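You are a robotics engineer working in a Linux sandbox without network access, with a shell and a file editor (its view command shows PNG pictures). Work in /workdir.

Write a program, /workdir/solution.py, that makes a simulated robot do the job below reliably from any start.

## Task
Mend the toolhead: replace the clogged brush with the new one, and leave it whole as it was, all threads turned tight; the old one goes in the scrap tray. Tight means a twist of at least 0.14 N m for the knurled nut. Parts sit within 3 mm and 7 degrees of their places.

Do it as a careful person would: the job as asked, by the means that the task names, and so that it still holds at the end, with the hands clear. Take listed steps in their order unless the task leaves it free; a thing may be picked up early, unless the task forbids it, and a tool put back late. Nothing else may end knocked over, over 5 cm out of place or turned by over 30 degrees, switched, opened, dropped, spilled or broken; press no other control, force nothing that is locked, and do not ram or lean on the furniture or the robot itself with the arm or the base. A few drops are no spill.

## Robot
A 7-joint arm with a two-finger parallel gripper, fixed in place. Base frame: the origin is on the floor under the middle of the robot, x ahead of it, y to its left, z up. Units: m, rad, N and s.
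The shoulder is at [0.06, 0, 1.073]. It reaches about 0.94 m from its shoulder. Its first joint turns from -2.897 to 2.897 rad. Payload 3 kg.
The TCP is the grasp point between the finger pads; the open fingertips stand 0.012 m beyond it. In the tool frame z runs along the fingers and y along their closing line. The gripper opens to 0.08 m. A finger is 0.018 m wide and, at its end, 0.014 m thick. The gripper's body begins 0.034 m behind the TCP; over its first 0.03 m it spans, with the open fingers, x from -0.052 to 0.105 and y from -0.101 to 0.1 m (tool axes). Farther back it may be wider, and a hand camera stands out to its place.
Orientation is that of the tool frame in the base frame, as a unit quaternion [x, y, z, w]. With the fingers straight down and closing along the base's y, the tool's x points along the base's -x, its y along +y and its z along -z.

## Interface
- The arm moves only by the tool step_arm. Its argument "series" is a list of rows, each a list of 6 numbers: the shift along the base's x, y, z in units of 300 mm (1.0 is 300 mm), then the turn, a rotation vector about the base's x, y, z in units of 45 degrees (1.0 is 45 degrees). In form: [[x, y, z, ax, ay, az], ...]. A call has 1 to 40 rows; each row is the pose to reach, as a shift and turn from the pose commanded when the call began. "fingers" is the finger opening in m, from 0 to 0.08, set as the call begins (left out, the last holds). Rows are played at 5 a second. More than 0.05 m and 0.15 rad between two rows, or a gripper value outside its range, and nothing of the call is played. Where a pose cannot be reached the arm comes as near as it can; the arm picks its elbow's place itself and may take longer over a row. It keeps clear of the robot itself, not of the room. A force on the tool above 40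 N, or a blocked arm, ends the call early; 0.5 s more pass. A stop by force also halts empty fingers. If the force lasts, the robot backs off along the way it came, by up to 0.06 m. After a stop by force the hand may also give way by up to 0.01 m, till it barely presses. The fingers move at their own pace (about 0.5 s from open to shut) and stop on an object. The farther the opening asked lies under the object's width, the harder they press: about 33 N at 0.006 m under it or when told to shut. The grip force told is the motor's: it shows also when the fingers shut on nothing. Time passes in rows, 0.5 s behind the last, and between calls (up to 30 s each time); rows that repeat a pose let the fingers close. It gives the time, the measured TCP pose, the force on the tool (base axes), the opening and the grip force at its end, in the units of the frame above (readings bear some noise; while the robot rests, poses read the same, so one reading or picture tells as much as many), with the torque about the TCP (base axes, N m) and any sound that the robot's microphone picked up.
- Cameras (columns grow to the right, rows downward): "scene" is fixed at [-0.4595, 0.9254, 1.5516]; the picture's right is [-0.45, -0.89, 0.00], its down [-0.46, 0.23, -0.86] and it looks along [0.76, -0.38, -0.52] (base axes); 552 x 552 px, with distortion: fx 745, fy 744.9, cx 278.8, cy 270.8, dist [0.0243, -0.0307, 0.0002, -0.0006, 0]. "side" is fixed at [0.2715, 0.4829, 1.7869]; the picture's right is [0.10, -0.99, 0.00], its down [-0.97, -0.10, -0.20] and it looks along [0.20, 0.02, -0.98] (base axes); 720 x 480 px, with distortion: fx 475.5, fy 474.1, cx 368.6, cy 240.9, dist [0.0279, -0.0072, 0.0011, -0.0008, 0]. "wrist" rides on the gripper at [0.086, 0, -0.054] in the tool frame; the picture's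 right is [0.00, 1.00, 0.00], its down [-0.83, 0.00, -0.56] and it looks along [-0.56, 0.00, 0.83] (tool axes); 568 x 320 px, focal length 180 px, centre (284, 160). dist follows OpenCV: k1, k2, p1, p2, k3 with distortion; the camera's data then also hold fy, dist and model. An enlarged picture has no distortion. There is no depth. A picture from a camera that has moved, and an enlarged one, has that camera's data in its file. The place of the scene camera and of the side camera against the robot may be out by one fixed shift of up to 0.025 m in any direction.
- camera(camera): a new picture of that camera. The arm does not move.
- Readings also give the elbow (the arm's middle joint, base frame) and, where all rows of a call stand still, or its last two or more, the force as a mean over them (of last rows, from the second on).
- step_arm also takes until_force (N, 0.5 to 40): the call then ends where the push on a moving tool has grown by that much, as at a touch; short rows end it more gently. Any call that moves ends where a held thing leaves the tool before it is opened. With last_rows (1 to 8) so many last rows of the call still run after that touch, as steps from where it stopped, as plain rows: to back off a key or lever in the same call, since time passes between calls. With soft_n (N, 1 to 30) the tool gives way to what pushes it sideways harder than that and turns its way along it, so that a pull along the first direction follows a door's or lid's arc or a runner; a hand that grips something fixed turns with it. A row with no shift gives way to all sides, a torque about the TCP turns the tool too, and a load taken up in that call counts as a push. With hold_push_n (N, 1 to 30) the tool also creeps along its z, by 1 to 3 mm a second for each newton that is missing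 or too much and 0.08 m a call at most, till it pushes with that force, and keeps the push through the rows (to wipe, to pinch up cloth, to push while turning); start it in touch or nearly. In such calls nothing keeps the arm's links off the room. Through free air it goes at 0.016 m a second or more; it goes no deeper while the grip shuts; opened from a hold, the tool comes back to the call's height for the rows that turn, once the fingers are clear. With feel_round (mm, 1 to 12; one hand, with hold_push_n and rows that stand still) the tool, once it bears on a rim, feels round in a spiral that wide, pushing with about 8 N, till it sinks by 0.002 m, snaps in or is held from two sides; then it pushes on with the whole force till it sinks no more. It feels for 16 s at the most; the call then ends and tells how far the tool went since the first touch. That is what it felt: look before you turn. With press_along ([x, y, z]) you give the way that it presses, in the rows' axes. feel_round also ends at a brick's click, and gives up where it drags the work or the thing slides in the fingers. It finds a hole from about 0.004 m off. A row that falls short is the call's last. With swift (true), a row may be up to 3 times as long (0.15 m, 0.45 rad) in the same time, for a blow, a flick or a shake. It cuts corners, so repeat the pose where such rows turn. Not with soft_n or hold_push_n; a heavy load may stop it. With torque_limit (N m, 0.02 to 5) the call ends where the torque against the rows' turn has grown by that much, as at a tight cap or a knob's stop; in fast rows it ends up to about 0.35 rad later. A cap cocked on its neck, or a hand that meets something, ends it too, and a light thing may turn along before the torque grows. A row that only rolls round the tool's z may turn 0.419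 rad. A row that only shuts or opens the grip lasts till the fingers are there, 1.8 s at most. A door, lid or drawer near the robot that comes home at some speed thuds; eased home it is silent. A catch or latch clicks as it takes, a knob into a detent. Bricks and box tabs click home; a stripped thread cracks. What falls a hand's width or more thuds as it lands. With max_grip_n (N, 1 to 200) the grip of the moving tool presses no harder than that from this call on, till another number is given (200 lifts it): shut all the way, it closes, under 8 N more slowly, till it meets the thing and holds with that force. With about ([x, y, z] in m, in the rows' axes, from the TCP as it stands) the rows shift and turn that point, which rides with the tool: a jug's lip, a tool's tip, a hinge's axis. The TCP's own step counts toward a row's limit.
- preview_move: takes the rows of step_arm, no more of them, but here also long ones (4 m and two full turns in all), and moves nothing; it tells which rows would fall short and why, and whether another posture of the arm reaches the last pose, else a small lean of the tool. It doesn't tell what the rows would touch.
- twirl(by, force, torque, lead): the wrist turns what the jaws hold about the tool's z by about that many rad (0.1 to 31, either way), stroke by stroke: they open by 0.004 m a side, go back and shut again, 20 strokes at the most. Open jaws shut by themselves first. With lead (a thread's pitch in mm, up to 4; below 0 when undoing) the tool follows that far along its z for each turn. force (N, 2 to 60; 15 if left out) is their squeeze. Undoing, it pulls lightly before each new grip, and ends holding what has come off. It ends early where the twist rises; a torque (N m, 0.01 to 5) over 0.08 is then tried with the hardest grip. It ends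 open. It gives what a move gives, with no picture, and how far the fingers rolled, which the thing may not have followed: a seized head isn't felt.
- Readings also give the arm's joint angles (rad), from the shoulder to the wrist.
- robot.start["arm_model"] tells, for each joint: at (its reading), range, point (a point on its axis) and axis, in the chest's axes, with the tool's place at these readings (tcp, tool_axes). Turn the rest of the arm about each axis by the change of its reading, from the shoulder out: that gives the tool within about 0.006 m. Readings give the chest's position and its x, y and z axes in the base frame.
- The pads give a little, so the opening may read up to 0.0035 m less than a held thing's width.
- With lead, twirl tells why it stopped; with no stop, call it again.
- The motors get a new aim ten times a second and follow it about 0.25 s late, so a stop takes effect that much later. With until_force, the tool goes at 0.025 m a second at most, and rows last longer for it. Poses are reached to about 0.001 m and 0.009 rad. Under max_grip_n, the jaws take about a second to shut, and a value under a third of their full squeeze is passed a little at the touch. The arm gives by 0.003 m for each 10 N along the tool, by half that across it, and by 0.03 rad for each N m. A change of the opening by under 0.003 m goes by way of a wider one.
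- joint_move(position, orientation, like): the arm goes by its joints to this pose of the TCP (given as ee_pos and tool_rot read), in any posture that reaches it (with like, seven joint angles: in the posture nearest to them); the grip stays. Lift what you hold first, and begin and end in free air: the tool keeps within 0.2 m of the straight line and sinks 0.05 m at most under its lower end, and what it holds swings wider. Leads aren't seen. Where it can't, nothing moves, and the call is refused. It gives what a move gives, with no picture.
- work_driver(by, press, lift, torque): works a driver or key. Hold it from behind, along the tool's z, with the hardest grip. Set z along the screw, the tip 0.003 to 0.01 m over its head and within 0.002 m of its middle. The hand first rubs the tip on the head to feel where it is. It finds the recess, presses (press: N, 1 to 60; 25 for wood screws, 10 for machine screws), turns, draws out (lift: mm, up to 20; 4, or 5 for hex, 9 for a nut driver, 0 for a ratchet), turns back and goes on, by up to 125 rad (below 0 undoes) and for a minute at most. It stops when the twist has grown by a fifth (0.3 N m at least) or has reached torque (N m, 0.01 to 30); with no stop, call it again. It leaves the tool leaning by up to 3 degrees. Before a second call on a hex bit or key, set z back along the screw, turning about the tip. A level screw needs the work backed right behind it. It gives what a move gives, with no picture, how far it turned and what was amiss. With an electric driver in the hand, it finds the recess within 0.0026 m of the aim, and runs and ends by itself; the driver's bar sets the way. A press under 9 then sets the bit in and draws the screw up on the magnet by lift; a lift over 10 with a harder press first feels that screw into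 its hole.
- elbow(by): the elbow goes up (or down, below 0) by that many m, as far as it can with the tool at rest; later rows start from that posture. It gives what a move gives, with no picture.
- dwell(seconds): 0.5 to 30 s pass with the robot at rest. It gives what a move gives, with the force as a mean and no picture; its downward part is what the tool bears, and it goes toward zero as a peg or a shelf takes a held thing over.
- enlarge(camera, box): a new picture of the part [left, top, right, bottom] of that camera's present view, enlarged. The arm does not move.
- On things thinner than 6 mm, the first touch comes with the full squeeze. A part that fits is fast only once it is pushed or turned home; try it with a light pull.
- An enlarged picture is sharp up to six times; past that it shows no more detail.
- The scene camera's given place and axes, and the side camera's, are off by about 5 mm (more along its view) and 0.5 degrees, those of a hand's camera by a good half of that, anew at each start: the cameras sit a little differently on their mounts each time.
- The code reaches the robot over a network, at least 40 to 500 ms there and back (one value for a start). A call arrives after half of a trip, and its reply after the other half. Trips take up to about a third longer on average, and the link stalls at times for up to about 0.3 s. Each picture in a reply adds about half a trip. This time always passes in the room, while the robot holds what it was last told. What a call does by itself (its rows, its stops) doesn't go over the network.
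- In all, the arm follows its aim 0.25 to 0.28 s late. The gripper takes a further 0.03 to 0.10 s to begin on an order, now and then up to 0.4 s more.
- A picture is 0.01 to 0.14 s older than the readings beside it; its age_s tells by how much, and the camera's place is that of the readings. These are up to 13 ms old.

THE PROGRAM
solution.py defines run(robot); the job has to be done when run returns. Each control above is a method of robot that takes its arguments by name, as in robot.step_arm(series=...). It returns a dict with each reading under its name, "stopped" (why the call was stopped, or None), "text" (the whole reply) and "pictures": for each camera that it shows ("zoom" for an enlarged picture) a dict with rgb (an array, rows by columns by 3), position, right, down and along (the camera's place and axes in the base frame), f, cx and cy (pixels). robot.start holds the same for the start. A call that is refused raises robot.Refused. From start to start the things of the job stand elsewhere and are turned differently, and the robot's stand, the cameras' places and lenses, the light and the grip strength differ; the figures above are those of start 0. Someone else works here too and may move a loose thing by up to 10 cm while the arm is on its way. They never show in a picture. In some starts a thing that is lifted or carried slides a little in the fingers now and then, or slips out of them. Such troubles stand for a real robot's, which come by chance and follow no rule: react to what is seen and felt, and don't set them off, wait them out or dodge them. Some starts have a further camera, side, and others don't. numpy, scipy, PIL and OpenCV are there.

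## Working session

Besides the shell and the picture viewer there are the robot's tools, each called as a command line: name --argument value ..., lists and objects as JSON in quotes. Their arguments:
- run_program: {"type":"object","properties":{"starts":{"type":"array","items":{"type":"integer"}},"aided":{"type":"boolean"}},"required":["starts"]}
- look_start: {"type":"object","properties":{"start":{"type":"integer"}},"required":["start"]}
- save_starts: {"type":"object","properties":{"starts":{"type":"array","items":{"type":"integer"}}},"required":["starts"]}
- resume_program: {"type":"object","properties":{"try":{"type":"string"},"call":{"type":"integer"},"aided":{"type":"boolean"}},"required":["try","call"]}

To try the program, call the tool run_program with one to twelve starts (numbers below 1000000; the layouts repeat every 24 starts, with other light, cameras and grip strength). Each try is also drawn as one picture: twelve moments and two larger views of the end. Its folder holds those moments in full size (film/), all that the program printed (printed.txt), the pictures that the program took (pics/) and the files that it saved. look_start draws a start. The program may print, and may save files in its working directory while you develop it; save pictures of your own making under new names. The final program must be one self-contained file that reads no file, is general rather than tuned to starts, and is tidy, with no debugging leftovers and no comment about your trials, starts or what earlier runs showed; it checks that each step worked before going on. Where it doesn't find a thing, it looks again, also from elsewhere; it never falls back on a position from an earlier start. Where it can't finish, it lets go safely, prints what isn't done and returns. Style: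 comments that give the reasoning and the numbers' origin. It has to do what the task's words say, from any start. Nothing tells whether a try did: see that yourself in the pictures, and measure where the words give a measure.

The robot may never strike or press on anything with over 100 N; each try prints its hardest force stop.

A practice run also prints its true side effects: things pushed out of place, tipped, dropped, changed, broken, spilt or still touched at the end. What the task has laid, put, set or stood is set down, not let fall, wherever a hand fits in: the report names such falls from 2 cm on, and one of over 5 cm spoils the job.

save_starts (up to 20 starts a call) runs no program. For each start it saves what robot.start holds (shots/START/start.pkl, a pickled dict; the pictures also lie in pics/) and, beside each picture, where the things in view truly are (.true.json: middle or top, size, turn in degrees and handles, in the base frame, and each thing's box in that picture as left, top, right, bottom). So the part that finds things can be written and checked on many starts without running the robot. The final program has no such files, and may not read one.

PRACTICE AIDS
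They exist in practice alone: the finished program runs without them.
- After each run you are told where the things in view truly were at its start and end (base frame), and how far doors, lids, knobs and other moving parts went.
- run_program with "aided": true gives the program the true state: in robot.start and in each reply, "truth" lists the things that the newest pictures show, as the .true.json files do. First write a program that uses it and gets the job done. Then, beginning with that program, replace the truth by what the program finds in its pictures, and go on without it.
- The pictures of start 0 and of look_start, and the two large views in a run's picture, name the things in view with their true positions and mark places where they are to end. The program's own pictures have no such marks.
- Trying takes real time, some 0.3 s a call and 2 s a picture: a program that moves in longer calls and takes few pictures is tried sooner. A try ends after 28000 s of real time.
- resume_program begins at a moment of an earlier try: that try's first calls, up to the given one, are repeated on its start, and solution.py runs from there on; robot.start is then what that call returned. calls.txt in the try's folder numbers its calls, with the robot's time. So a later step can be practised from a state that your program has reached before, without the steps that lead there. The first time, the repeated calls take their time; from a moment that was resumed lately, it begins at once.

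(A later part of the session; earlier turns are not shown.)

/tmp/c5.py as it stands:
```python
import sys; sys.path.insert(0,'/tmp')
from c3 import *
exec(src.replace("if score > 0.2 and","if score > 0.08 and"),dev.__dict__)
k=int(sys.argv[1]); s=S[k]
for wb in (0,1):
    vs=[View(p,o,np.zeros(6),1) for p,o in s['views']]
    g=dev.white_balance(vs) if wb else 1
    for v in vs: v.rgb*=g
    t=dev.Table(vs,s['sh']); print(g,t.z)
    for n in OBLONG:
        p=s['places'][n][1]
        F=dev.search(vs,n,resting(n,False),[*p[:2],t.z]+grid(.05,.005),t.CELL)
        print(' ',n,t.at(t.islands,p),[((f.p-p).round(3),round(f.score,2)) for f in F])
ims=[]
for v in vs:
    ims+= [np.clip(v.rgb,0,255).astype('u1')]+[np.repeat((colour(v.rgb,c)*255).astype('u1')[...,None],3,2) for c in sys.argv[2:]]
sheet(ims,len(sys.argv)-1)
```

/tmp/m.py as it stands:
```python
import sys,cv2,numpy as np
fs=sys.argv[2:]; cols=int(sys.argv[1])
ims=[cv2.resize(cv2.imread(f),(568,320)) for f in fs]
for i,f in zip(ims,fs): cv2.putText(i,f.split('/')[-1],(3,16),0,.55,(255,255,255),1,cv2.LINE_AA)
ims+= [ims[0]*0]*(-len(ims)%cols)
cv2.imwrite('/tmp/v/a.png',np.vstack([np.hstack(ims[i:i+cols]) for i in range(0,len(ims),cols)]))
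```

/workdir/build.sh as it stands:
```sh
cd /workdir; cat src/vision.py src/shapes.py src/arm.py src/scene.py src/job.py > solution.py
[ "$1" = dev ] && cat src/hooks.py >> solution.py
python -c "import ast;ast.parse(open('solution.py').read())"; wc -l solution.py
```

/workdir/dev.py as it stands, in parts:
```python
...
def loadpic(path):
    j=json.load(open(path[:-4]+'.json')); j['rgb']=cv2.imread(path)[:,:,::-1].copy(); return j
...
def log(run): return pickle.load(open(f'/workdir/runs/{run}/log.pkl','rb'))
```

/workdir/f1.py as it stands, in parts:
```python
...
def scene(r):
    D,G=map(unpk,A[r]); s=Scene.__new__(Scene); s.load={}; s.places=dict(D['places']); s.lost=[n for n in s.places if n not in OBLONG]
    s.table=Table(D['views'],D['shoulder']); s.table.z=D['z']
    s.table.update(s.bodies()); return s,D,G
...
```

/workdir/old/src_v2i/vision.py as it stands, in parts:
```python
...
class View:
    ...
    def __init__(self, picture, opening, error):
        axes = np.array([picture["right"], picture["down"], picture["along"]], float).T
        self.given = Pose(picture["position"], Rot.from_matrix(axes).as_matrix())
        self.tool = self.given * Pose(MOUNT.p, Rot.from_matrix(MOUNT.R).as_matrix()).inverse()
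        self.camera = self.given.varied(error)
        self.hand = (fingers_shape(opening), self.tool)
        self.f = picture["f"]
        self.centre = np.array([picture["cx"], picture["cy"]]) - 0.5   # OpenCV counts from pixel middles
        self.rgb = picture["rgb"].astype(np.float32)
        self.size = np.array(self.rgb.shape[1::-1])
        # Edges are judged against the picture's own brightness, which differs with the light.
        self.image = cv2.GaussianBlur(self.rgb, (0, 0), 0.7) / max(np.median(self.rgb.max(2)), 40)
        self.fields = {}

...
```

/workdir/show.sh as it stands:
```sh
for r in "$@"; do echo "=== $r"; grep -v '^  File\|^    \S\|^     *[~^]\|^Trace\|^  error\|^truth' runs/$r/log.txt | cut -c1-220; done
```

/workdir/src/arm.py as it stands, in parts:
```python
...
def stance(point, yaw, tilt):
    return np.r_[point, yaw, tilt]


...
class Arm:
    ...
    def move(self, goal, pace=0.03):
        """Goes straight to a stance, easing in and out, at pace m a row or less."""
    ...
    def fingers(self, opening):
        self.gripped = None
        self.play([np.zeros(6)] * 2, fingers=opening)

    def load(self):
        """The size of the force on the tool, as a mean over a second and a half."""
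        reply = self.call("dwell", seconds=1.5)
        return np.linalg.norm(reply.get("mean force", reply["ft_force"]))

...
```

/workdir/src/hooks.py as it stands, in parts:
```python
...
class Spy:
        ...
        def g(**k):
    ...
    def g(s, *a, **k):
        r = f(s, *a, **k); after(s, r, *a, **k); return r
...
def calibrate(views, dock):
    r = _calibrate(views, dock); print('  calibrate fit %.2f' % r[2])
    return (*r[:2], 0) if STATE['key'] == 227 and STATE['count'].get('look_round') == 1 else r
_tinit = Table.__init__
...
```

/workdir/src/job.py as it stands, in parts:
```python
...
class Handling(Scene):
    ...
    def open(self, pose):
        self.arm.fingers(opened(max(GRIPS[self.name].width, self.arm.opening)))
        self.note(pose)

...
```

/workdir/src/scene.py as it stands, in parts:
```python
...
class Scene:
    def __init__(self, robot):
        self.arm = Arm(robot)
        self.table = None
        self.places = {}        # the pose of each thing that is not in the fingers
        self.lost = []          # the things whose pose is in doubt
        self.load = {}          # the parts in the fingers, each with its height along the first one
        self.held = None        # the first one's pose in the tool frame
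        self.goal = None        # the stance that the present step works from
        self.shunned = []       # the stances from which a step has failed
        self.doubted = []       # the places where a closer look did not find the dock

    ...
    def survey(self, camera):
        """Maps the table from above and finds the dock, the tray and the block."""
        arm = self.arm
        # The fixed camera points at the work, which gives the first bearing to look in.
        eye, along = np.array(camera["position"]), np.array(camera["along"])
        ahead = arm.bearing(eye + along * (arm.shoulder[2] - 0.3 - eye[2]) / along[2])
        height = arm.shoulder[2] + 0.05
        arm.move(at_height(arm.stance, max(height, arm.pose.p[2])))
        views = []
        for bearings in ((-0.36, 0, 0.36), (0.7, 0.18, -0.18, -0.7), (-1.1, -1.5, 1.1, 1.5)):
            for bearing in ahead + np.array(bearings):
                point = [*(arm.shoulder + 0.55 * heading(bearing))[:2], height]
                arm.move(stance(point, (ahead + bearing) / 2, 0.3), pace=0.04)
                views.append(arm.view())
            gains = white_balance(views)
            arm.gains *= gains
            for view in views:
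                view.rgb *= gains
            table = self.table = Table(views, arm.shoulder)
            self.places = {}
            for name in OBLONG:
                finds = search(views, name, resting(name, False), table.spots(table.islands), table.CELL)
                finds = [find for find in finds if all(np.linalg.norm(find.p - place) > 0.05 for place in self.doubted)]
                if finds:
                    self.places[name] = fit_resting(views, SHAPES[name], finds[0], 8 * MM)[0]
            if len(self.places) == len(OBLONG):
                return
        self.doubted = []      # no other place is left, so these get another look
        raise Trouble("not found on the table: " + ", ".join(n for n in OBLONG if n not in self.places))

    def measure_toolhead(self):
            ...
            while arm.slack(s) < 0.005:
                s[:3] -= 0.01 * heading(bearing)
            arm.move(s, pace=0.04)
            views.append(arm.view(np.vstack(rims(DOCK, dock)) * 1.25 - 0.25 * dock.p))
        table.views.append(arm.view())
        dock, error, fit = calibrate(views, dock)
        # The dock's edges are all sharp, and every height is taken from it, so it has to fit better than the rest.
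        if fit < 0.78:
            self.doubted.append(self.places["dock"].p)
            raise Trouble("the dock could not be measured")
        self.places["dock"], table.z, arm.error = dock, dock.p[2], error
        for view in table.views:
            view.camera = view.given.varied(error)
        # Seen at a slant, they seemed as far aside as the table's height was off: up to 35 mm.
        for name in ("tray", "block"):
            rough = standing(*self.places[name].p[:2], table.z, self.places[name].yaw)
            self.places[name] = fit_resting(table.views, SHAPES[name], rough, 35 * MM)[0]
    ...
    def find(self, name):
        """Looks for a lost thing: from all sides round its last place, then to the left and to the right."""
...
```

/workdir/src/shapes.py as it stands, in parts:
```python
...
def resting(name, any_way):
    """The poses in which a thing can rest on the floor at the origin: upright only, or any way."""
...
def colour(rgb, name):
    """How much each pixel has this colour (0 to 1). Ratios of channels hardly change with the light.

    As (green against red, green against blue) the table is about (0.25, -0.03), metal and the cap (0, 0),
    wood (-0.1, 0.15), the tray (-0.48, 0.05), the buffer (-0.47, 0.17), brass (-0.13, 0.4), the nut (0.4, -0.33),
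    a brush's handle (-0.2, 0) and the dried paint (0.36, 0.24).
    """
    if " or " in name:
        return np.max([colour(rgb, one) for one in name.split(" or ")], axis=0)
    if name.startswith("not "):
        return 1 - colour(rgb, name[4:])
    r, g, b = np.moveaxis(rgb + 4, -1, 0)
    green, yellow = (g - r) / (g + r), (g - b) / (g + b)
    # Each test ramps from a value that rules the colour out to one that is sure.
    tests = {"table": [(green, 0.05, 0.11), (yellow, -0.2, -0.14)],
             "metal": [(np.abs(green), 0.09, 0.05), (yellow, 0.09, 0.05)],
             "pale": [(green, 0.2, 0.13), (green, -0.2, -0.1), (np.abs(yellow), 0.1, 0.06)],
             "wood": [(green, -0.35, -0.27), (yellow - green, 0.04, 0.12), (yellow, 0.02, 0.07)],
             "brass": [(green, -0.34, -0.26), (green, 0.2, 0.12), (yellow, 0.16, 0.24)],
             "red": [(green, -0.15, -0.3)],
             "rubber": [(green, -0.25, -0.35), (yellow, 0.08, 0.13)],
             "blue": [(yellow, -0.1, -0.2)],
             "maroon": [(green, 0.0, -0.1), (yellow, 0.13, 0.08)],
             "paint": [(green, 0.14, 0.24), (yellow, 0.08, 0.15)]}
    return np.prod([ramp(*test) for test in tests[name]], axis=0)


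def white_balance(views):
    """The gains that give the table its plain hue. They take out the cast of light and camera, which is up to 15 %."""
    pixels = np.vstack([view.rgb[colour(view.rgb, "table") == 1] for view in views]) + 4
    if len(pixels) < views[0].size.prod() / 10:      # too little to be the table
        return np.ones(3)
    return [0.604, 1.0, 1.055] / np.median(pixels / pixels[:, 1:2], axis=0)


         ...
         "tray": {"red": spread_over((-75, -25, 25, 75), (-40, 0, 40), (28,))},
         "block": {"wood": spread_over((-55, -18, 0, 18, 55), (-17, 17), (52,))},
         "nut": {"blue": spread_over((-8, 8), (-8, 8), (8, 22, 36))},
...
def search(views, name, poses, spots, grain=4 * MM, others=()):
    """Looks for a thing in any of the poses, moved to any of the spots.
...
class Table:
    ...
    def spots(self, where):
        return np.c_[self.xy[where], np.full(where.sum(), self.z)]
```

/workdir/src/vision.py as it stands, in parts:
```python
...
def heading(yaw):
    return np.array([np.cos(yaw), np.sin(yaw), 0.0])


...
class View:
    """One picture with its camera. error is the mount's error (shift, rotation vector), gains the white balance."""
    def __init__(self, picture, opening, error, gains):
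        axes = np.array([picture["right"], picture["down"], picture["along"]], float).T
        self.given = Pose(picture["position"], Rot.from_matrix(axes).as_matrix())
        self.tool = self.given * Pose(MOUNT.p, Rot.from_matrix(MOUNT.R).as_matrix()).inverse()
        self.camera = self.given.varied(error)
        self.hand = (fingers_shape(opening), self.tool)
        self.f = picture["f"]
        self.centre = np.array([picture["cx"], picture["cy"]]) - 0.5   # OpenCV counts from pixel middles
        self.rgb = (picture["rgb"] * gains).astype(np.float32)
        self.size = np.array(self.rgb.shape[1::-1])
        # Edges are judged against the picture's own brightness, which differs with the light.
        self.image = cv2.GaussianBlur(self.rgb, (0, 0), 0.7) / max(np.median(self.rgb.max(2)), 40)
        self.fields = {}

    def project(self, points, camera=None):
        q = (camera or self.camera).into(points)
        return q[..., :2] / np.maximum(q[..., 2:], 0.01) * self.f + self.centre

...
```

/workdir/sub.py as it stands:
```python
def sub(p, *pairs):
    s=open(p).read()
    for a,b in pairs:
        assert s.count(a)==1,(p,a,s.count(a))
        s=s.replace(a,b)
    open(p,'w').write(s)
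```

```bash
cd /workdir; cat > /tmp/l1.py <<'E'
import sys,glob; sys.path.insert(0,'/workdir')
from dev import *
R=[];F={}
for f in sorted(glob.glob('shots/1???/pics/000_wrist.png'))+sorted(glob.glob('runs/04*/pics/000_wrist.png')):
    k=int(f.split('/')[1].split('start')[-1])
    if k in F: continue
    F[k]=f; rgb=loadpic(f)['rgb'].astype('f4'); m=ndimage.binary_erosion(colour(rgb,'table')>.9,iterations=4)
    if m.sum()<3000: print(k,'no table'); continue
    px=rgb[m]+4; g=np.median(px/px[:,1:2],0); G=rgb[...,1]
    noise=1.48*np.median(np.abs(G-cv2.GaussianBlur(G,(0,0),1.5))[m])/np.median(G[m])
    gr=lambda I: np.hypot(cv2.Sobel(I,5,1,0),cv2.Sobel(I,5,0,1))
    sharp=np.percentile(gr(G),99.5)/np.percentile(gr(cv2.GaussianBlur(G,(0,0),2)),99.5)
    R.append([k,*np.percentile(G[m],[5,50,98]),.604/g[0],1.055/g[2],noise*100,sharp])
R=np.array(R); np.set_printoptions(precision=2)
for j,n in enumerate('dark median bright gainR gainB noise sharp'.split(),1):
    o=np.argsort(R[:,j]); s=lambda ix:' '.join('%d:%.3g'%(R[i,0],R[i,j]) for i in ix)
    print(n,'| low',s(o[:6]),'| high',s(o[::-1][:6]))
E
python /tmp/l1.py
```

```text
dark | low 216:46 1063:48 1082:48 1045:49 230:50 1060:50 | high 1061:124 1075:104 1097:99 1068:99 220:99 212:98
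median | low 1076:66 1033:68 1110:71 1008:72 1082:72 1098:72 | high 1061:254 232:193 1115:174 1043:165 1097:163 180:162
bright | low 1076:78 1110:79 1098:80 1008:83 1064:85 1049:85 | high 1061:255 232:241 1045:235 1115:222 231:201 1043:191
gainR | low 1045:0.861 182:0.867 1013:0.872 1115:0.877 1073:0.899 1036:0.901 | high 1053:1.2 224:1.15 201:1.15 1055:1.15 1087:1.15 232:1.13
gainB | low 229:0.887 199:0.893 234:0.907 1009:0.908 1087:0.911 1056:0.914 | high 1026:1.12 1049:1.08 1115:1.08 1055:1.07 191:1.07 1054:1.07
noise | low 1061:0.324 1097:0.531 223:0.535 1115:0.546 1105:0.561 1021:0.561 | high 1076:1.14 1110:1.12 230:1.12 1008:1.12 1033:1.11 1071:1.09
sharp | low 1082:1.8 198:1.88 182:1.9 224:1.9 199:1.95 1044:1.98 | high 1075:3.5 1009:3.41 1089:3.31 1000:3.29 1016:3.21 217:3.21
```

```bash
cd /workdir && python /tmp/m.py 3 $(for k in 1061 1115 1045 1053 1076 1082; do echo shots/$k/pics/000_wrist.png; done)
```

```text
(no output)
```

View /tmp/v/a.png

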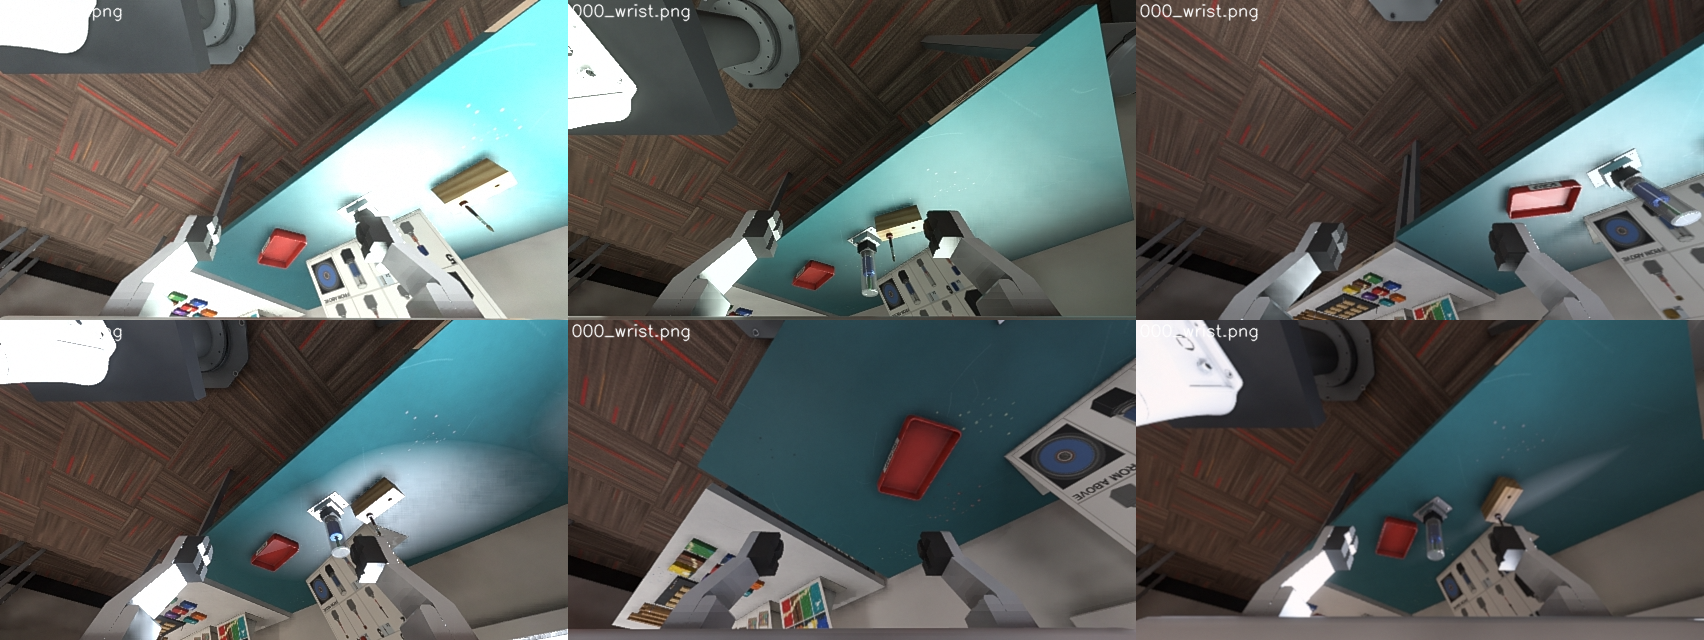

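```bash
cd /workdir && cat > /tmp/c6.py <<'E'
import sys,glob; sys.path.insert(0,'/workdir')
from dev import *
S=pickle.load(open('/tmp/surveys.pkl','rb'))
def est(vs):
    px=np.vstack([v.rgb[colour(v.rgb,'table')==1] for v in vs])+4; out=[]
    for q in (100,50,25):
        p=px[px[:,1]<=np.percentile(px[:,1],q)]; out+=list(np.log(np.median(p/p[:,1:2],0))[[0,2]])
    return out
R=[];Q=[]
for k,s in S.items():
    vs=[View(p,o,np.zeros(6),1) for p,o in s['views']]
    f=np.vstack([np.vstack([v.rgb[270:290,140:165].reshape(-1,3),v.rgb[270:290,403:428].reshape(-1,3),v.rgb[222:245,192:208].reshape(-1,3),v.rgb[222:245,360:376].reshape(-1,3)]) for v in vs])+4
    R.append([*np.log(np.median(f/f[:,1:2],0))[[0,2]],*est(vs)])
    g=glob.glob('runs/04*_start%d/pics/000_wrist.png'%k)
    if g: Q.append(np.array(est([View(loadpic(g[0]),.08,np.zeros(6),1)]))-R[-1][2:])
R=np.array(R); D=R[:,2:]-np.tile(R[:,:2],3); np.set_printoptions(precision=3)
print(np.exp(np.median(R,0))); print('vs fingers',D.std(0),np.abs(D-np.median(D,0)).max(0)); print('vs start view',np.std(Q,0),np.abs(Q).max(0))
E
python /tmp/c6.py
```

```text
[1.    1.    0.604 1.056 0.615 1.042 0.608 1.036]
vs fingers [0.028 0.018 0.025 0.022 0.024 0.023] [0.099 0.083 0.087 0.071 0.076 0.071]
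vs start view [0.049 0.016 0.025 0.015 0.022 0.011] [0.117 0.071 0.09  0.079 0.083 0.037]
```

```bash
cd /workdir && python - <<'E'
from sub import sub
sub('src/vision.py',
('''        self.rgb = (picture["rgb"] * gains).astype(np.float32)
''','''        self.rgb = picture["rgb"]
        self.balance(gains)
'''),
('''    def project(self, points, camera=None):''','''    def balance(self, gains):
        """Scales the channels, but for those that are burnt out, so that glare stays white."""
        self.rgb = np.where(self.rgb < 250, np.minimum(self.rgb * gains, 255), self.rgb).astype(np.float32)

    def project(self, points, camera=None):'''))
sub('src/shapes.py',
('''    """The gains that give the table its plain hue. They take out the cast of light and camera, which is up to 15 %."""''',
'''    """The gains that give the table its hue in white light. They take out a cast, which can reach 15 %."""'''),
('''    return [0.604, 1.0, 1.055] / np.median(pixels / pixels[:, 1:2], axis=0)
''','''    # Glare makes it paler as well as brighter, so only its darkest quarter counts.
    pixels = pixels[pixels[:, 1] <= np.percentile(pixels[:, 1], 25)]
    return [0.608, 1.0, 1.036] / np.median(pixels / pixels[:, 1:2], axis=0)
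'''),
('''             "wood": [''','''             "glare": [(r, 225, 245), (g, 225, 245)],
             "wood": ['''),
('''         "block": {"wood": spread''','''         # Light wood burns out to white under a strong lamp.
         "block": {"wood or glare": spread'''))
sub('src/scene.py',
('''        for bearings in ((-0.36, 0, 0.36), (0.7, 0.18, -0.18, -0.7), (-1.1, -1.5, 1.1, 1.5)):
            for bearing in ahead + np.array(bearings):
                point = [*(arm.shoulder + 0.55 * heading(bearing))[:2], height]
                arm.move(stance(point, (ahead + bearing) / 2, 0.3), pace=0.04)
''','''        # Each further sweep is wider and at another radius, to see past glare; one is turned, to see past the fingers.
        for radius, side, bearings in ((0.55, 0, (-0.36, 0, 0.36)), (0.68, 1.5, (0.6, 0.2, -0.2, -0.6)),
                                       (0.5, 0, (-1.05, -0.6, -0.18, 0.18, 0.6, 1.05))):
            for bearing in ahead + np.array(bearings):
                point = [*(arm.shoulder + radius * heading(bearing))[:2], height]
                arm.move(stance(point, (ahead + bearing) / 2 + side, 0.3), pace=0.04)
'''),
('''                finds = search(views, name, resting(name, False), table.spots(table.islands), table.CELL)
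                finds = [find for find in finds if all(np.linalg.norm(find.p - place) > 0.05 for place in self.doubted)]
''','''                taken = [*self.doubted, *self.places.values()]
                finds = search(views, name, resting(name, False), table.spots(table.islands), table.CELL)
                finds = [find for find in finds if all(np.linalg.norm(find.p - other.p) > 0.05 for other in taken)]
'''),
('self.doubted.append(self.places["dock"].p)','self.doubted.append(self.places["dock"])'),
('# the places where a closer look did not find the dock','# the poses in which a closer look did not find the dock'))
sub('src/hooks.py',("STATE['key'] == 227","STATE['key'] == 1076"))
E
bash build.sh dev; awk 'length>120' src/vision.py src/shapes.py src/arm.py src/scene.py src/job.py; sed -i 's/for v in vs: v.rgb\*=g/for v in vs: v.balance(g)/' /tmp/c3.py /tmp/c5.py; python /tmp/c5.py 232 "wood or glare" | cut -c1-200
```

```text
2234 solution.py
1 0.7330000000000001
  dock True [(array([ 0.005,  0.005, -0.008]), np.float64(0.43))]
  tray True [(array([ 0.01 ,  0.005, -0.008]), np.float64(0.74)), (array([-0.03 ,  0.015, -0.008]), np.float64(0.27)), (array([ 0.035, -0.015, -0.008]), np.float64(0.27)), (array([ 0.02 , -0.045, -0.0
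  block True [(array([ 0.005,  0.01 , -0.008]), np.float64(0.54)), (array([ 0.02 , -0.025, -0.008]), np.float64(0.23)), (array([-0.02 ,  0.045, -0.008]), np.float64(0.21)), (array([-0.025,  0.   , -0.
[0.9746 1.     1.0459] 0.7330000000000001
  dock True [(array([ 0.005,  0.005, -0.008]), np.float64(0.43)), (array([ 0.005,  0.045, -0.008]), np.float64(0.09))]
  tray True [(array([ 0.01 ,  0.005, -0.008]), np.float64(0.74)), (array([-0.03 ,  0.015, -0.008]), np.float64(0.27)), (array([ 0.035, -0.015, -0.008]), np.float64(0.27)), (array([ 0.02 , -0.045, -0.0
  block True [(array([ 0.   ,  0.01 , -0.008]), np.float64(0.54)), (array([ 0.02 , -0.025, -0.008]), np.float64(0.23)), (array([-0.02 ,  0.045, -0.008]), np.float64(0.21)), (array([-0.01 , -0.02 , -0.
```

run_program --starts '[232,1061,1115,1045,1053,1043,1097,1076,1082,1110,1026,1075]'

```text
start 232: the program ran to its end; ended at 988 s after 440 calls; force stops 0; side effects: none; picture: runs/051_start232/film.png
truly, at the start (base frame, m): new brush middle [0.216, 0.773, 0.806], turned -56.0 degrees; knurled nut middle [0.403, 0.615, 0.834], turned -45.0 degrees; storage cap middle [0.403, 0.615, 0.849], turned -45.0 degrees; clogged brush middle [0.403, 0.615, 0.832], turned -45.0 degrees; scrap tray top [0.629, 0.474, 0.744], turned -38.0 degrees
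truly, at the end (base frame, m): new brush middle [0.402, 0.614, 0.832], turned -53.0 degrees; knurled nut middle [0.403, 0.615, 0.834], turned -4.0 degrees; storage cap middle [0.403, 0.615, 0.849], turned -75.0 degrees; clogged brush middle [0.626, 0.475, 0.752], turned 76.0 degrees; scrap tray top [0.63, 0.474, 0.744], turned -38.0 degrees; scrap tray middle [0.63, 0.474, 0.755], turned -38.0 degrees; toolhead body middle [0.403, 0.615, 0.783], turned -44.0 degrees
END | Trouble: the new brush is not where it should be | Trouble: the new brush is not where it should be | The toolhead is mended, and the old brush is in the tray.

start 1061: the program ran to its end; ended at 833 s after 411 calls; force stops 0; side effects: none; picture: runs/051_start1061/film.png
truly, at the start (base frame, m): new brush middle [0.434, 0.784, 0.806], turned -40.0 degrees; knurled nut middle [0.509, 0.58, 0.834], turned -45.0 degrees; storage cap middle [0.509, 0.58, 0.849], turned -45.0 degrees; clogged brush middle [0.509, 0.58, 0.832], turned -45.0 degrees; scrap tray top [0.703, 0.353, 0.744], turned -22.0 degrees
truly, at the end (base frame, m): new brush middle [0.508, 0.579, 0.832], turned -45.0 degrees; knurled nut middle [0.509, 0.579, 0.834], turned -76.0 degrees; storage cap middle [0.509, 0.579, 0.849], turned -26.0 degrees; clogged brush middle [0.702, 0.355, 0.752], turned 60.0 degrees; scrap tray top [0.704, 0.354, 0.744], turned -22.0 degrees; scrap tray middle [0.704, 0.354, 0.755], turned -22.0 degrees; toolhead body middle [0.509, 0.579, 0.783], turned -45.0 degrees; leaflet middle [0.726, 0.662, 0.873], turned -46.0 degrees
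END | The toolhead is mended, and the old brush is in the tray.

start 1115: the program ran to its end; ended at 935 s after 511 calls; force stops 0; side effects: none; picture: runs/051_start1115/film.png
truly, at the start (base frame, m): new brush middle [0.449, 0.602, 0.806], turned -64.0 degrees; knurled nut middle [0.544, 0.544, 0.834], turned -45.0 degrees; storage cap middle [0.544, 0.544, 0.849], turned -45.0 degrees; clogged brush middle [0.544, 0.544, 0.832], turned -45.0 degrees; scrap tray top [0.793, 0.338, 0.744], turned -32.0 degrees
truly, at the end (base frame, m): new brush middle [0.543, 0.544, 0.832], turned -62.0 degrees; knurled nut middle [0.544, 0.544, 0.834], turned -36.0 degrees; storage cap middle [0.544, 0.544, 0.849], turned 128.0 degrees; clogged brush middle [0.793, 0.338, 0.752], turned 60.0 degrees; scrap tray top [0.794, 0.337, 0.744], turned -32.0 degrees; scrap tray middle [0.794, 0.337, 0.755], turned -32.0 degrees; toolhead body middle [0.544, 0.544, 0.783], turned -45.0 degrees
END | Trouble: a part slipped from the fingers | Trouble: a part slipped from the fingers | The toolhead is mended, and the old brush is in the tray.

start 1045: the program ran to its end; ended at 785 s after 447 calls; force stops 0; side effects: none; picture: runs/051_start1045/film.png
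truly, at the start (base frame, m): new brush middle [0.487, 0.795, 0.806], turned -34.0 degrees; knurled nut middle [0.58, 0.58, 0.834], turned -45.0 degrees; storage cap middle [0.58, 0.58, 0.849], turned -45.0 degrees; clogged brush middle [0.58, 0.58, 0.832], turned -45.0 degrees; scrap tray top [0.682, 0.419, 0.744], turned -79.0 degrees
truly, at the end (base frame, m): new brush middle [0.581, 0.58, 0.832], turned -39.0 degrees; knurled nut middle [0.58, 0.58, 0.834], turned 9.0 degrees; storage cap middle [0.58, 0.58, 0.849], turned -25.0 degrees; clogged brush middle [0.68, 0.424, 0.752], turned 47.0 degrees; scrap tray top [0.682, 0.419, 0.744], turned -79.0 degrees; scrap tray middle [0.682, 0.419, 0.755], turned -79.0 degrees; toolhead body middle [0.58, 0.58, 0.783], turned -45.0 degrees
END | The toolhead is mended, and the old brush is in the tray.

start 1053: the program ran to its end; ended at 753 s after 413 calls; force stops 0; side effects: none; picture: runs/051_start1053/film.png
truly, at the start (base frame, m): new brush middle [0.456, 0.651, 0.806], turned -35.0 degrees; knurled nut middle [0.474, 0.544, 0.834], turned -45.0 degrees; storage cap middle [0.474, 0.544, 0.849], turned -45.0 degrees; clogged brush middle [0.474, 0.544, 0.832], turned -45.0 degrees; scrap tray top [0.697, 0.371, 0.744], turned -33.0 degrees
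truly, at the end (base frame, m): new brush middle [0.474, 0.545, 0.832], turned -31.0 degrees; knurled nut middle [0.474, 0.544, 0.834], turned -9.0 degrees; storage cap middle [0.474, 0.544, 0.849], turned -65.0 degrees; clogged brush middle [0.695, 0.374, 0.752], turned 46.0 degrees; scrap tray top [0.698, 0.371, 0.744], turned -33.0 degrees; scrap tray middle [0.698, 0.371, 0.755], turned -33.0 degrees; toolhead body middle [0.474, 0.544, 0.783], turned -45.0 degrees; leaflet middle [0.768, 0.68, 0.873], turned -24.0 degrees; brush block middle [0.427, 0.671, 0.766], turned -35.0 degrees
END | The toolhead is mended, and the old brush is in the tray.

start 1043: the program ran to its end; ended at 863 s after 421 calls; force stops 0; side effects: none; picture: runs/051_start1043/film.png
truly, at the start (base frame, m): new brush middle [0.449, 0.602, 0.806], turned -64.0 degrees; knurled nut middle [0.544, 0.544, 0.834], turned -45.0 degrees; storage cap middle [0.544, 0.544, 0.849], turned -45.0 degrees; clogged brush middle [0.544, 0.544, 0.832], turned -45.0 degrees; scrap tray top [0.793, 0.338, 0.744], turned -32.0 degrees
truly, at the end (base frame, m): new brush middle [0.543, 0.544, 0.832], turned -59.0 degrees; knurled nut middle [0.544, 0.544, 0.834], turned -27.0 degrees; storage cap middle [0.544, 0.544, 0.849], turned -114.0 degrees; clogged brush middle [0.789, 0.339, 0.752], turned 69.0 degrees; scrap tray top [0.793, 0.338, 0.744], turned -32.0 degrees; scrap tray middle [0.793, 0.338, 0.755], turned -32.0 degrees; toolhead body middle [0.544, 0.544, 0.783], turned -45.0 degrees
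END | The toolhead is mended, and the old brush is in the tray.

start 1097: the program ran to its end; ended at 826 s after 418 calls; force stops 0; side effects: none; picture: runs/051_start1097/film.png
truly, at the start (base frame, m): new brush middle [0.39, 0.667, 0.806], turned -60.0 degrees; knurled nut middle [0.438, 0.58, 0.834], turned -45.0 degrees; storage cap middle [0.438, 0.58, 0.849], turned -45.0 degrees; clogged brush middle [0.438, 0.58, 0.832], turned -45.0 degrees; scrap tray top [0.685, 0.407, 0.744], turned -80.0 degrees
truly, at the end (base frame, m): new brush middle [0.438, 0.579, 0.832], turned -58.0 degrees; knurled nut middle [0.438, 0.58, 0.834], turned -5.0 degrees; storage cap middle [0.438, 0.58, 0.849], turned -75.0 degrees; clogged brush middle [0.682, 0.412, 0.752], turned 44.0 degrees; scrap tray top [0.683, 0.405, 0.744], turned -81.0 degrees; scrap tray middle [0.683, 0.405, 0.755], turned -81.0 degrees; toolhead body middle [0.438, 0.58, 0.783], turned -45.0 degrees; leaflet middle [0.695, 0.775, 0.873], turned -36.0 degrees
END | The toolhead is mended, and the old brush is in the tray.

start 1076: the program ran to its end; ended at 1015 s after 485 calls; force stops 0; side effects: none; picture: runs/051_start1076/film.png
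truly, at the start (base frame, m): new brush middle [0.106, 0.726, 0.806], turned -82.0 degrees; knurled nut middle [0.191, 0.615, 0.834], turned -45.0 degrees; storage cap middle [0.191, 0.615, 0.849], turned -45.0 degrees; clogged brush middle [0.191, 0.615, 0.832], turned -45.0 degrees; scrap tray top [0.488, 0.514, 0.744], turned -15.0 degrees; scrap tray middle [0.488, 0.514, 0.755], turned -15.0 degrees; toolhead body middle [0.191, 0.615, 0.783], turned -45.0 degrees
truly, at the end (base frame, m): new brush middle [0.191, 0.616, 0.832], turned -49.0 degrees; knurled nut middle [0.191, 0.615, 0.834], turned -13.0 degrees; storage cap middle [0.191, 0.615, 0.849], turned -75.0 degrees; clogged brush middle [0.486, 0.517, 0.752], turned 67.0 degrees; scrap tray top [0.486, 0.517, 0.744], turned -15.0 degrees; scrap tray middle [0.486, 0.517, 0.755], turned -15.0 degrees; toolhead body middle [0.191, 0.615, 0.783], turned -45.0 degrees
END | Trouble: the dock could not be measured | Trouble: the dock could not be measured | Trouble: not found on the table: dock | The toolhead is mended, and the old brush is in the tray.

start 1082: the program ran to its end; ended at 855 s after 421 calls; force stops 0; side effects: none; picture: runs/051_start1082/film.png
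truly, at the start (base frame, m): new brush middle [0.406, 0.696, 0.806], turned -13.0 degrees; knurled nut middle [0.438, 0.509, 0.834], turned -45.0 degrees; storage cap middle [0.438, 0.509, 0.849], turned -45.0 degrees; clogged brush middle [0.438, 0.509, 0.832], turned -45.0 degrees; scrap tray top [0.559, 0.382, 0.744], turned -18.0 degrees
truly, at the end (base frame, m): new brush middle [0.437, 0.508, 0.832], turned -24.0 degrees; knurled nut middle [0.438, 0.509, 0.834], turned -26.0 degrees; storage cap middle [0.438, 0.509, 0.849], turned -66.0 degrees; clogged brush middle [0.555, 0.382, 0.752], turned 110.0 degrees; scrap tray top [0.559, 0.382, 0.744], turned -18.0 degrees; scrap tray middle [0.559, 0.382, 0.755], turned -18.0 degrees; toolhead body middle [0.438, 0.509, 0.783], turned -44.0 degrees; brush block middle [0.372, 0.705, 0.766], turned -13.0 degrees
END | The toolhead is mended, and the old brush is in the tray.

start 1110: the program ran to its end; ended at 746 s after 407 calls; force stops 0; side effects: none; picture: runs/051_start1110/film.png
truly, at the start (base frame, m): new brush middle [0.396, 0.672, 0.806], turned -34.0 degrees; knurled nut middle [0.544, 0.615, 0.834], turned -45.0 degrees; storage cap middle [0.544, 0.615, 0.849], turned -45.0 degrees; clogged brush middle [0.544, 0.615, 0.832], turned -45.0 degrees; scrap tray top [0.62, 0.39, 0.744], turned -57.0 degrees; scrap tray middle [0.62, 0.39, 0.755], turned -57.0 degrees
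truly, at the end (base frame, m): new brush middle [0.545, 0.616, 0.832], turned -5.0 degrees; knurled nut middle [0.545, 0.616, 0.834], turned 12.0 degrees; storage cap middle [0.545, 0.616, 0.849], turned -35.0 degrees; clogged brush middle [0.618, 0.395, 0.752], turned 39.0 degrees; scrap tray top [0.62, 0.39, 0.744], turned -57.0 degrees; scrap tray middle [0.62, 0.39, 0.755], turned -57.0 degrees; toolhead body middle [0.545, 0.616, 0.783], turned -45.0 degrees; brush block middle [0.367, 0.691, 0.766], turned -34.0 degrees
END | The toolhead is mended, and the old brush is in the tray.

start 1026: the program ran to its end; ended at 874 s after 428 calls; force stops 0; side effects: none; picture: runs/051_start1026/film.png
truly, at the start (base frame, m): new brush middle [0.282, 0.663, 0.806], turned -7.0 degrees; knurled nut middle [0.474, 0.544, 0.834], turned -45.0 degrees; storage cap middle [0.474, 0.544, 0.849], turned -45.0 degrees; clogged brush middle [0.474, 0.544, 0.832], turned -45.0 degrees; scrap tray top [0.736, 0.365, 0.744], turned -63.0 degrees
truly, at the end (base frame, m): new brush middle [0.474, 0.544, 0.832], turned -5.0 degrees; knurled nut middle [0.473, 0.544, 0.834], turned -39.0 degrees; storage cap middle [0.473, 0.544, 0.849], turned -76.0 degrees; clogged brush middle [0.735, 0.366, 0.752], turned 54.0 degrees; scrap tray top [0.737, 0.366, 0.744], turned -63.0 degrees; scrap tray middle [0.737, 0.366, 0.755], turned -63.0 degrees; toolhead body middle [0.473, 0.544, 0.783], turned -45.0 degrees
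END | Trouble: the fingers missed the nut | The toolhead is mended, and the old brush is in the tray.

start 1075: the program ran to its end; ended at 819 s after 439 calls; force stops 0; side effects: none; picture: runs/051_start1075/film.png
truly, at the start (base frame, m): new brush middle [0.314, 0.57, 0.806], turned -43.0 degrees; knurled nut middle [0.438, 0.509, 0.834], turned -45.0 degrees; storage cap middle [0.438, 0.509, 0.849], turned -45.0 degrees; clogged brush middle [0.438, 0.509, 0.832], turned -45.0 degrees; scrap tray top [0.713, 0.325, 0.744], turned -30.0 degrees; brush block middle [0.288, 0.594, 0.766], turned -43.0 degrees
truly, at the end (base frame, m): new brush middle [0.437, 0.509, 0.832], turned -44.0 degrees; knurled nut middle [0.438, 0.509, 0.834], turned -27.0 degrees; storage cap middle [0.438, 0.509, 0.849], turned -77.0 degrees; clogged brush middle [0.711, 0.326, 0.752], turned 62.0 degrees; scrap tray top [0.714, 0.324, 0.744], turned -30.0 degrees; scrap tray middle [0.714, 0.324, 0.755], turned -30.0 degrees; toolhead body middle [0.438, 0.509, 0.783], turned -45.0 degrees
END | The toolhead is mended, and the old brush is in the tray.
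```

```bash
cd /workdir && ls && cat build.sh && wc -l src/*.py && ls runs | tail -15 && bash show.sh 051_start232 | grep -B8 -A12 ^Trouble | head -120
```

```text
build.sh
dev.py
e1.py
f1.py
gt.py
lib.py
montage.py
old
pics
reheld.py
rims.py
runs
shots
show.sh
solution.py
src
start0
sub.py
t1.py
t2.py
t3.py
tables.pkl
tr.py
cd /workdir; cat src/vision.py src/shapes.py src/arm.py src/scene.py src/job.py > solution.py
[ "$1" = dev ] && cat src/hooks.py >> solution.py
python -c "import ast;ast.parse(open('solution.py').read())"; wc -l solution.py
   198 src/arm.py
   172 src/hooks.py
   610 src/job.py
   482 src/scene.py
   371 src/shapes.py
   401 src/vision.py
  2234 total
044_start234
044_start235
044_start236
051_start1026
051_start1043
051_start1045
051_start1053
051_start1061
051_start1075
051_start1076
051_start1082
051_start1097
051_start1110
051_start1115
051_start232
  #210 held old brush sup 0.94 dfoot=[ 0.4 -0.1 -0.3] swing -0.001 side 0.004 
   #220 step_arm p=[0.6093, 0.4926, 0.7617] w=0.0068/44.2 F=[0.5, -0.4, 1.4] stopped in row 1: TOUCH 
   #221 step_arm p=[0.6094, 0.4926, 0.7616] w=0.0068/43.8 F=[-0.2, 0.1, 1.2] stopped in row 1: TOUCH 
  #225 measure old brush ok sup 0.84  d=[-3.2 -0.1  0. ] 
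== take new brush call 225 t 501 real 774 cpu 38 
  #227 at [0.2164 0.7729 0.8432] yaw 204 (rel 125) tilt 17 slack 0.045
  #228 measure new brush NO sup 0.90 [0.39 0.82] d=[ 1.4  0.  -0. ] 
  #229 measure new brush NO sup 0.67 [0.01 0.85] d=[-0.4 -0.7  0. ] 
Trouble: the new brush is not where it should be
   #231 elbow [0.1251, 0.2752, 1.2334] [1.25, 0.805, 0.284, 1.279, -0.559, 0.991, -1.827] None
   #231 elbow p=[0.1927, 0.7627, 0.9369] w=0.0471/0.0 F=[0.2, 0.1, -0.6]  {'out of reach, approached as far as the arm can': 'row 1'}
== find new brush call 231 t 517 real 786 cpu 40 lost ['new brush', 'buffer', 'sleeve']
  #235 on_posts new brush [([0.217, 0.772, 0.806], '')]
  #240 locate new brush ok sup 0.82 [0.69 0.66] d=[ 1.6 -0.4 -0.3] 
== take new brush call 240 t 541 real 806 cpu 44 
  #243 at [0.2168 0.7727 0.8428] yaw 243 (rel 165) tilt 17 slack 0.067
  #244 measure new brush NO sup 0.91 [0.34 0.82] d=[ 0.3  0.2 -0. ] 
  #245 measure new brush NO sup 0.85 [0.26 0.78] d=[ 0.2  0.2 -0. ] 
Trouble: the new brush is not where it should be
   #248 elbow [0.1433, 0.2508, 1.2654] [1.157, 0.696, 0.288, 1.515, -0.4, 0.688, -2.623] None
   #248 elbow p=[0.2054, 0.7503, 0.9373] w=0.0622/0.1 F=[0.1, 0.0, 0.3]  {'out of reach, approached as far as the arm can': 'row 1'}
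== find new brush call 248 t 561 real 822 cpu 46 lost ['new brush', 'buffer', 'sleeve']
  #253 on_posts new brush [([0.217, 0.772, 0.806], '')]
  #258 locate new brush ok sup 0.78 [0.71 0.67] d=[-1.6 -0.7  0.1] 
== take new brush call 258 t 588 real 843 cpu 49 
     best cost 2.5 [ 0.2175  0.773   0.8429 -0.287   0.3   ]
  #263 at [0.2175 0.773  0.8429] yaw 194 (rel 115) tilt 32 slack 0.049
  #264 measure new brush ok sup 0.89 [1.   0.92] d=[ 0.1  0.1 -0. ] 
  #276 shut ['new brush', 'buffer', 'sleeve'] w 0.0063 [-0.0532  0.      0.0832] [ 0.54  0.   -0.84]
== brush_in call 284 t 637 real 894 cpu 51 
  #287 at [0.4036 0.6144 0.869 ] yaw 196 (rel 135) tilt 32 slack 0.165
```

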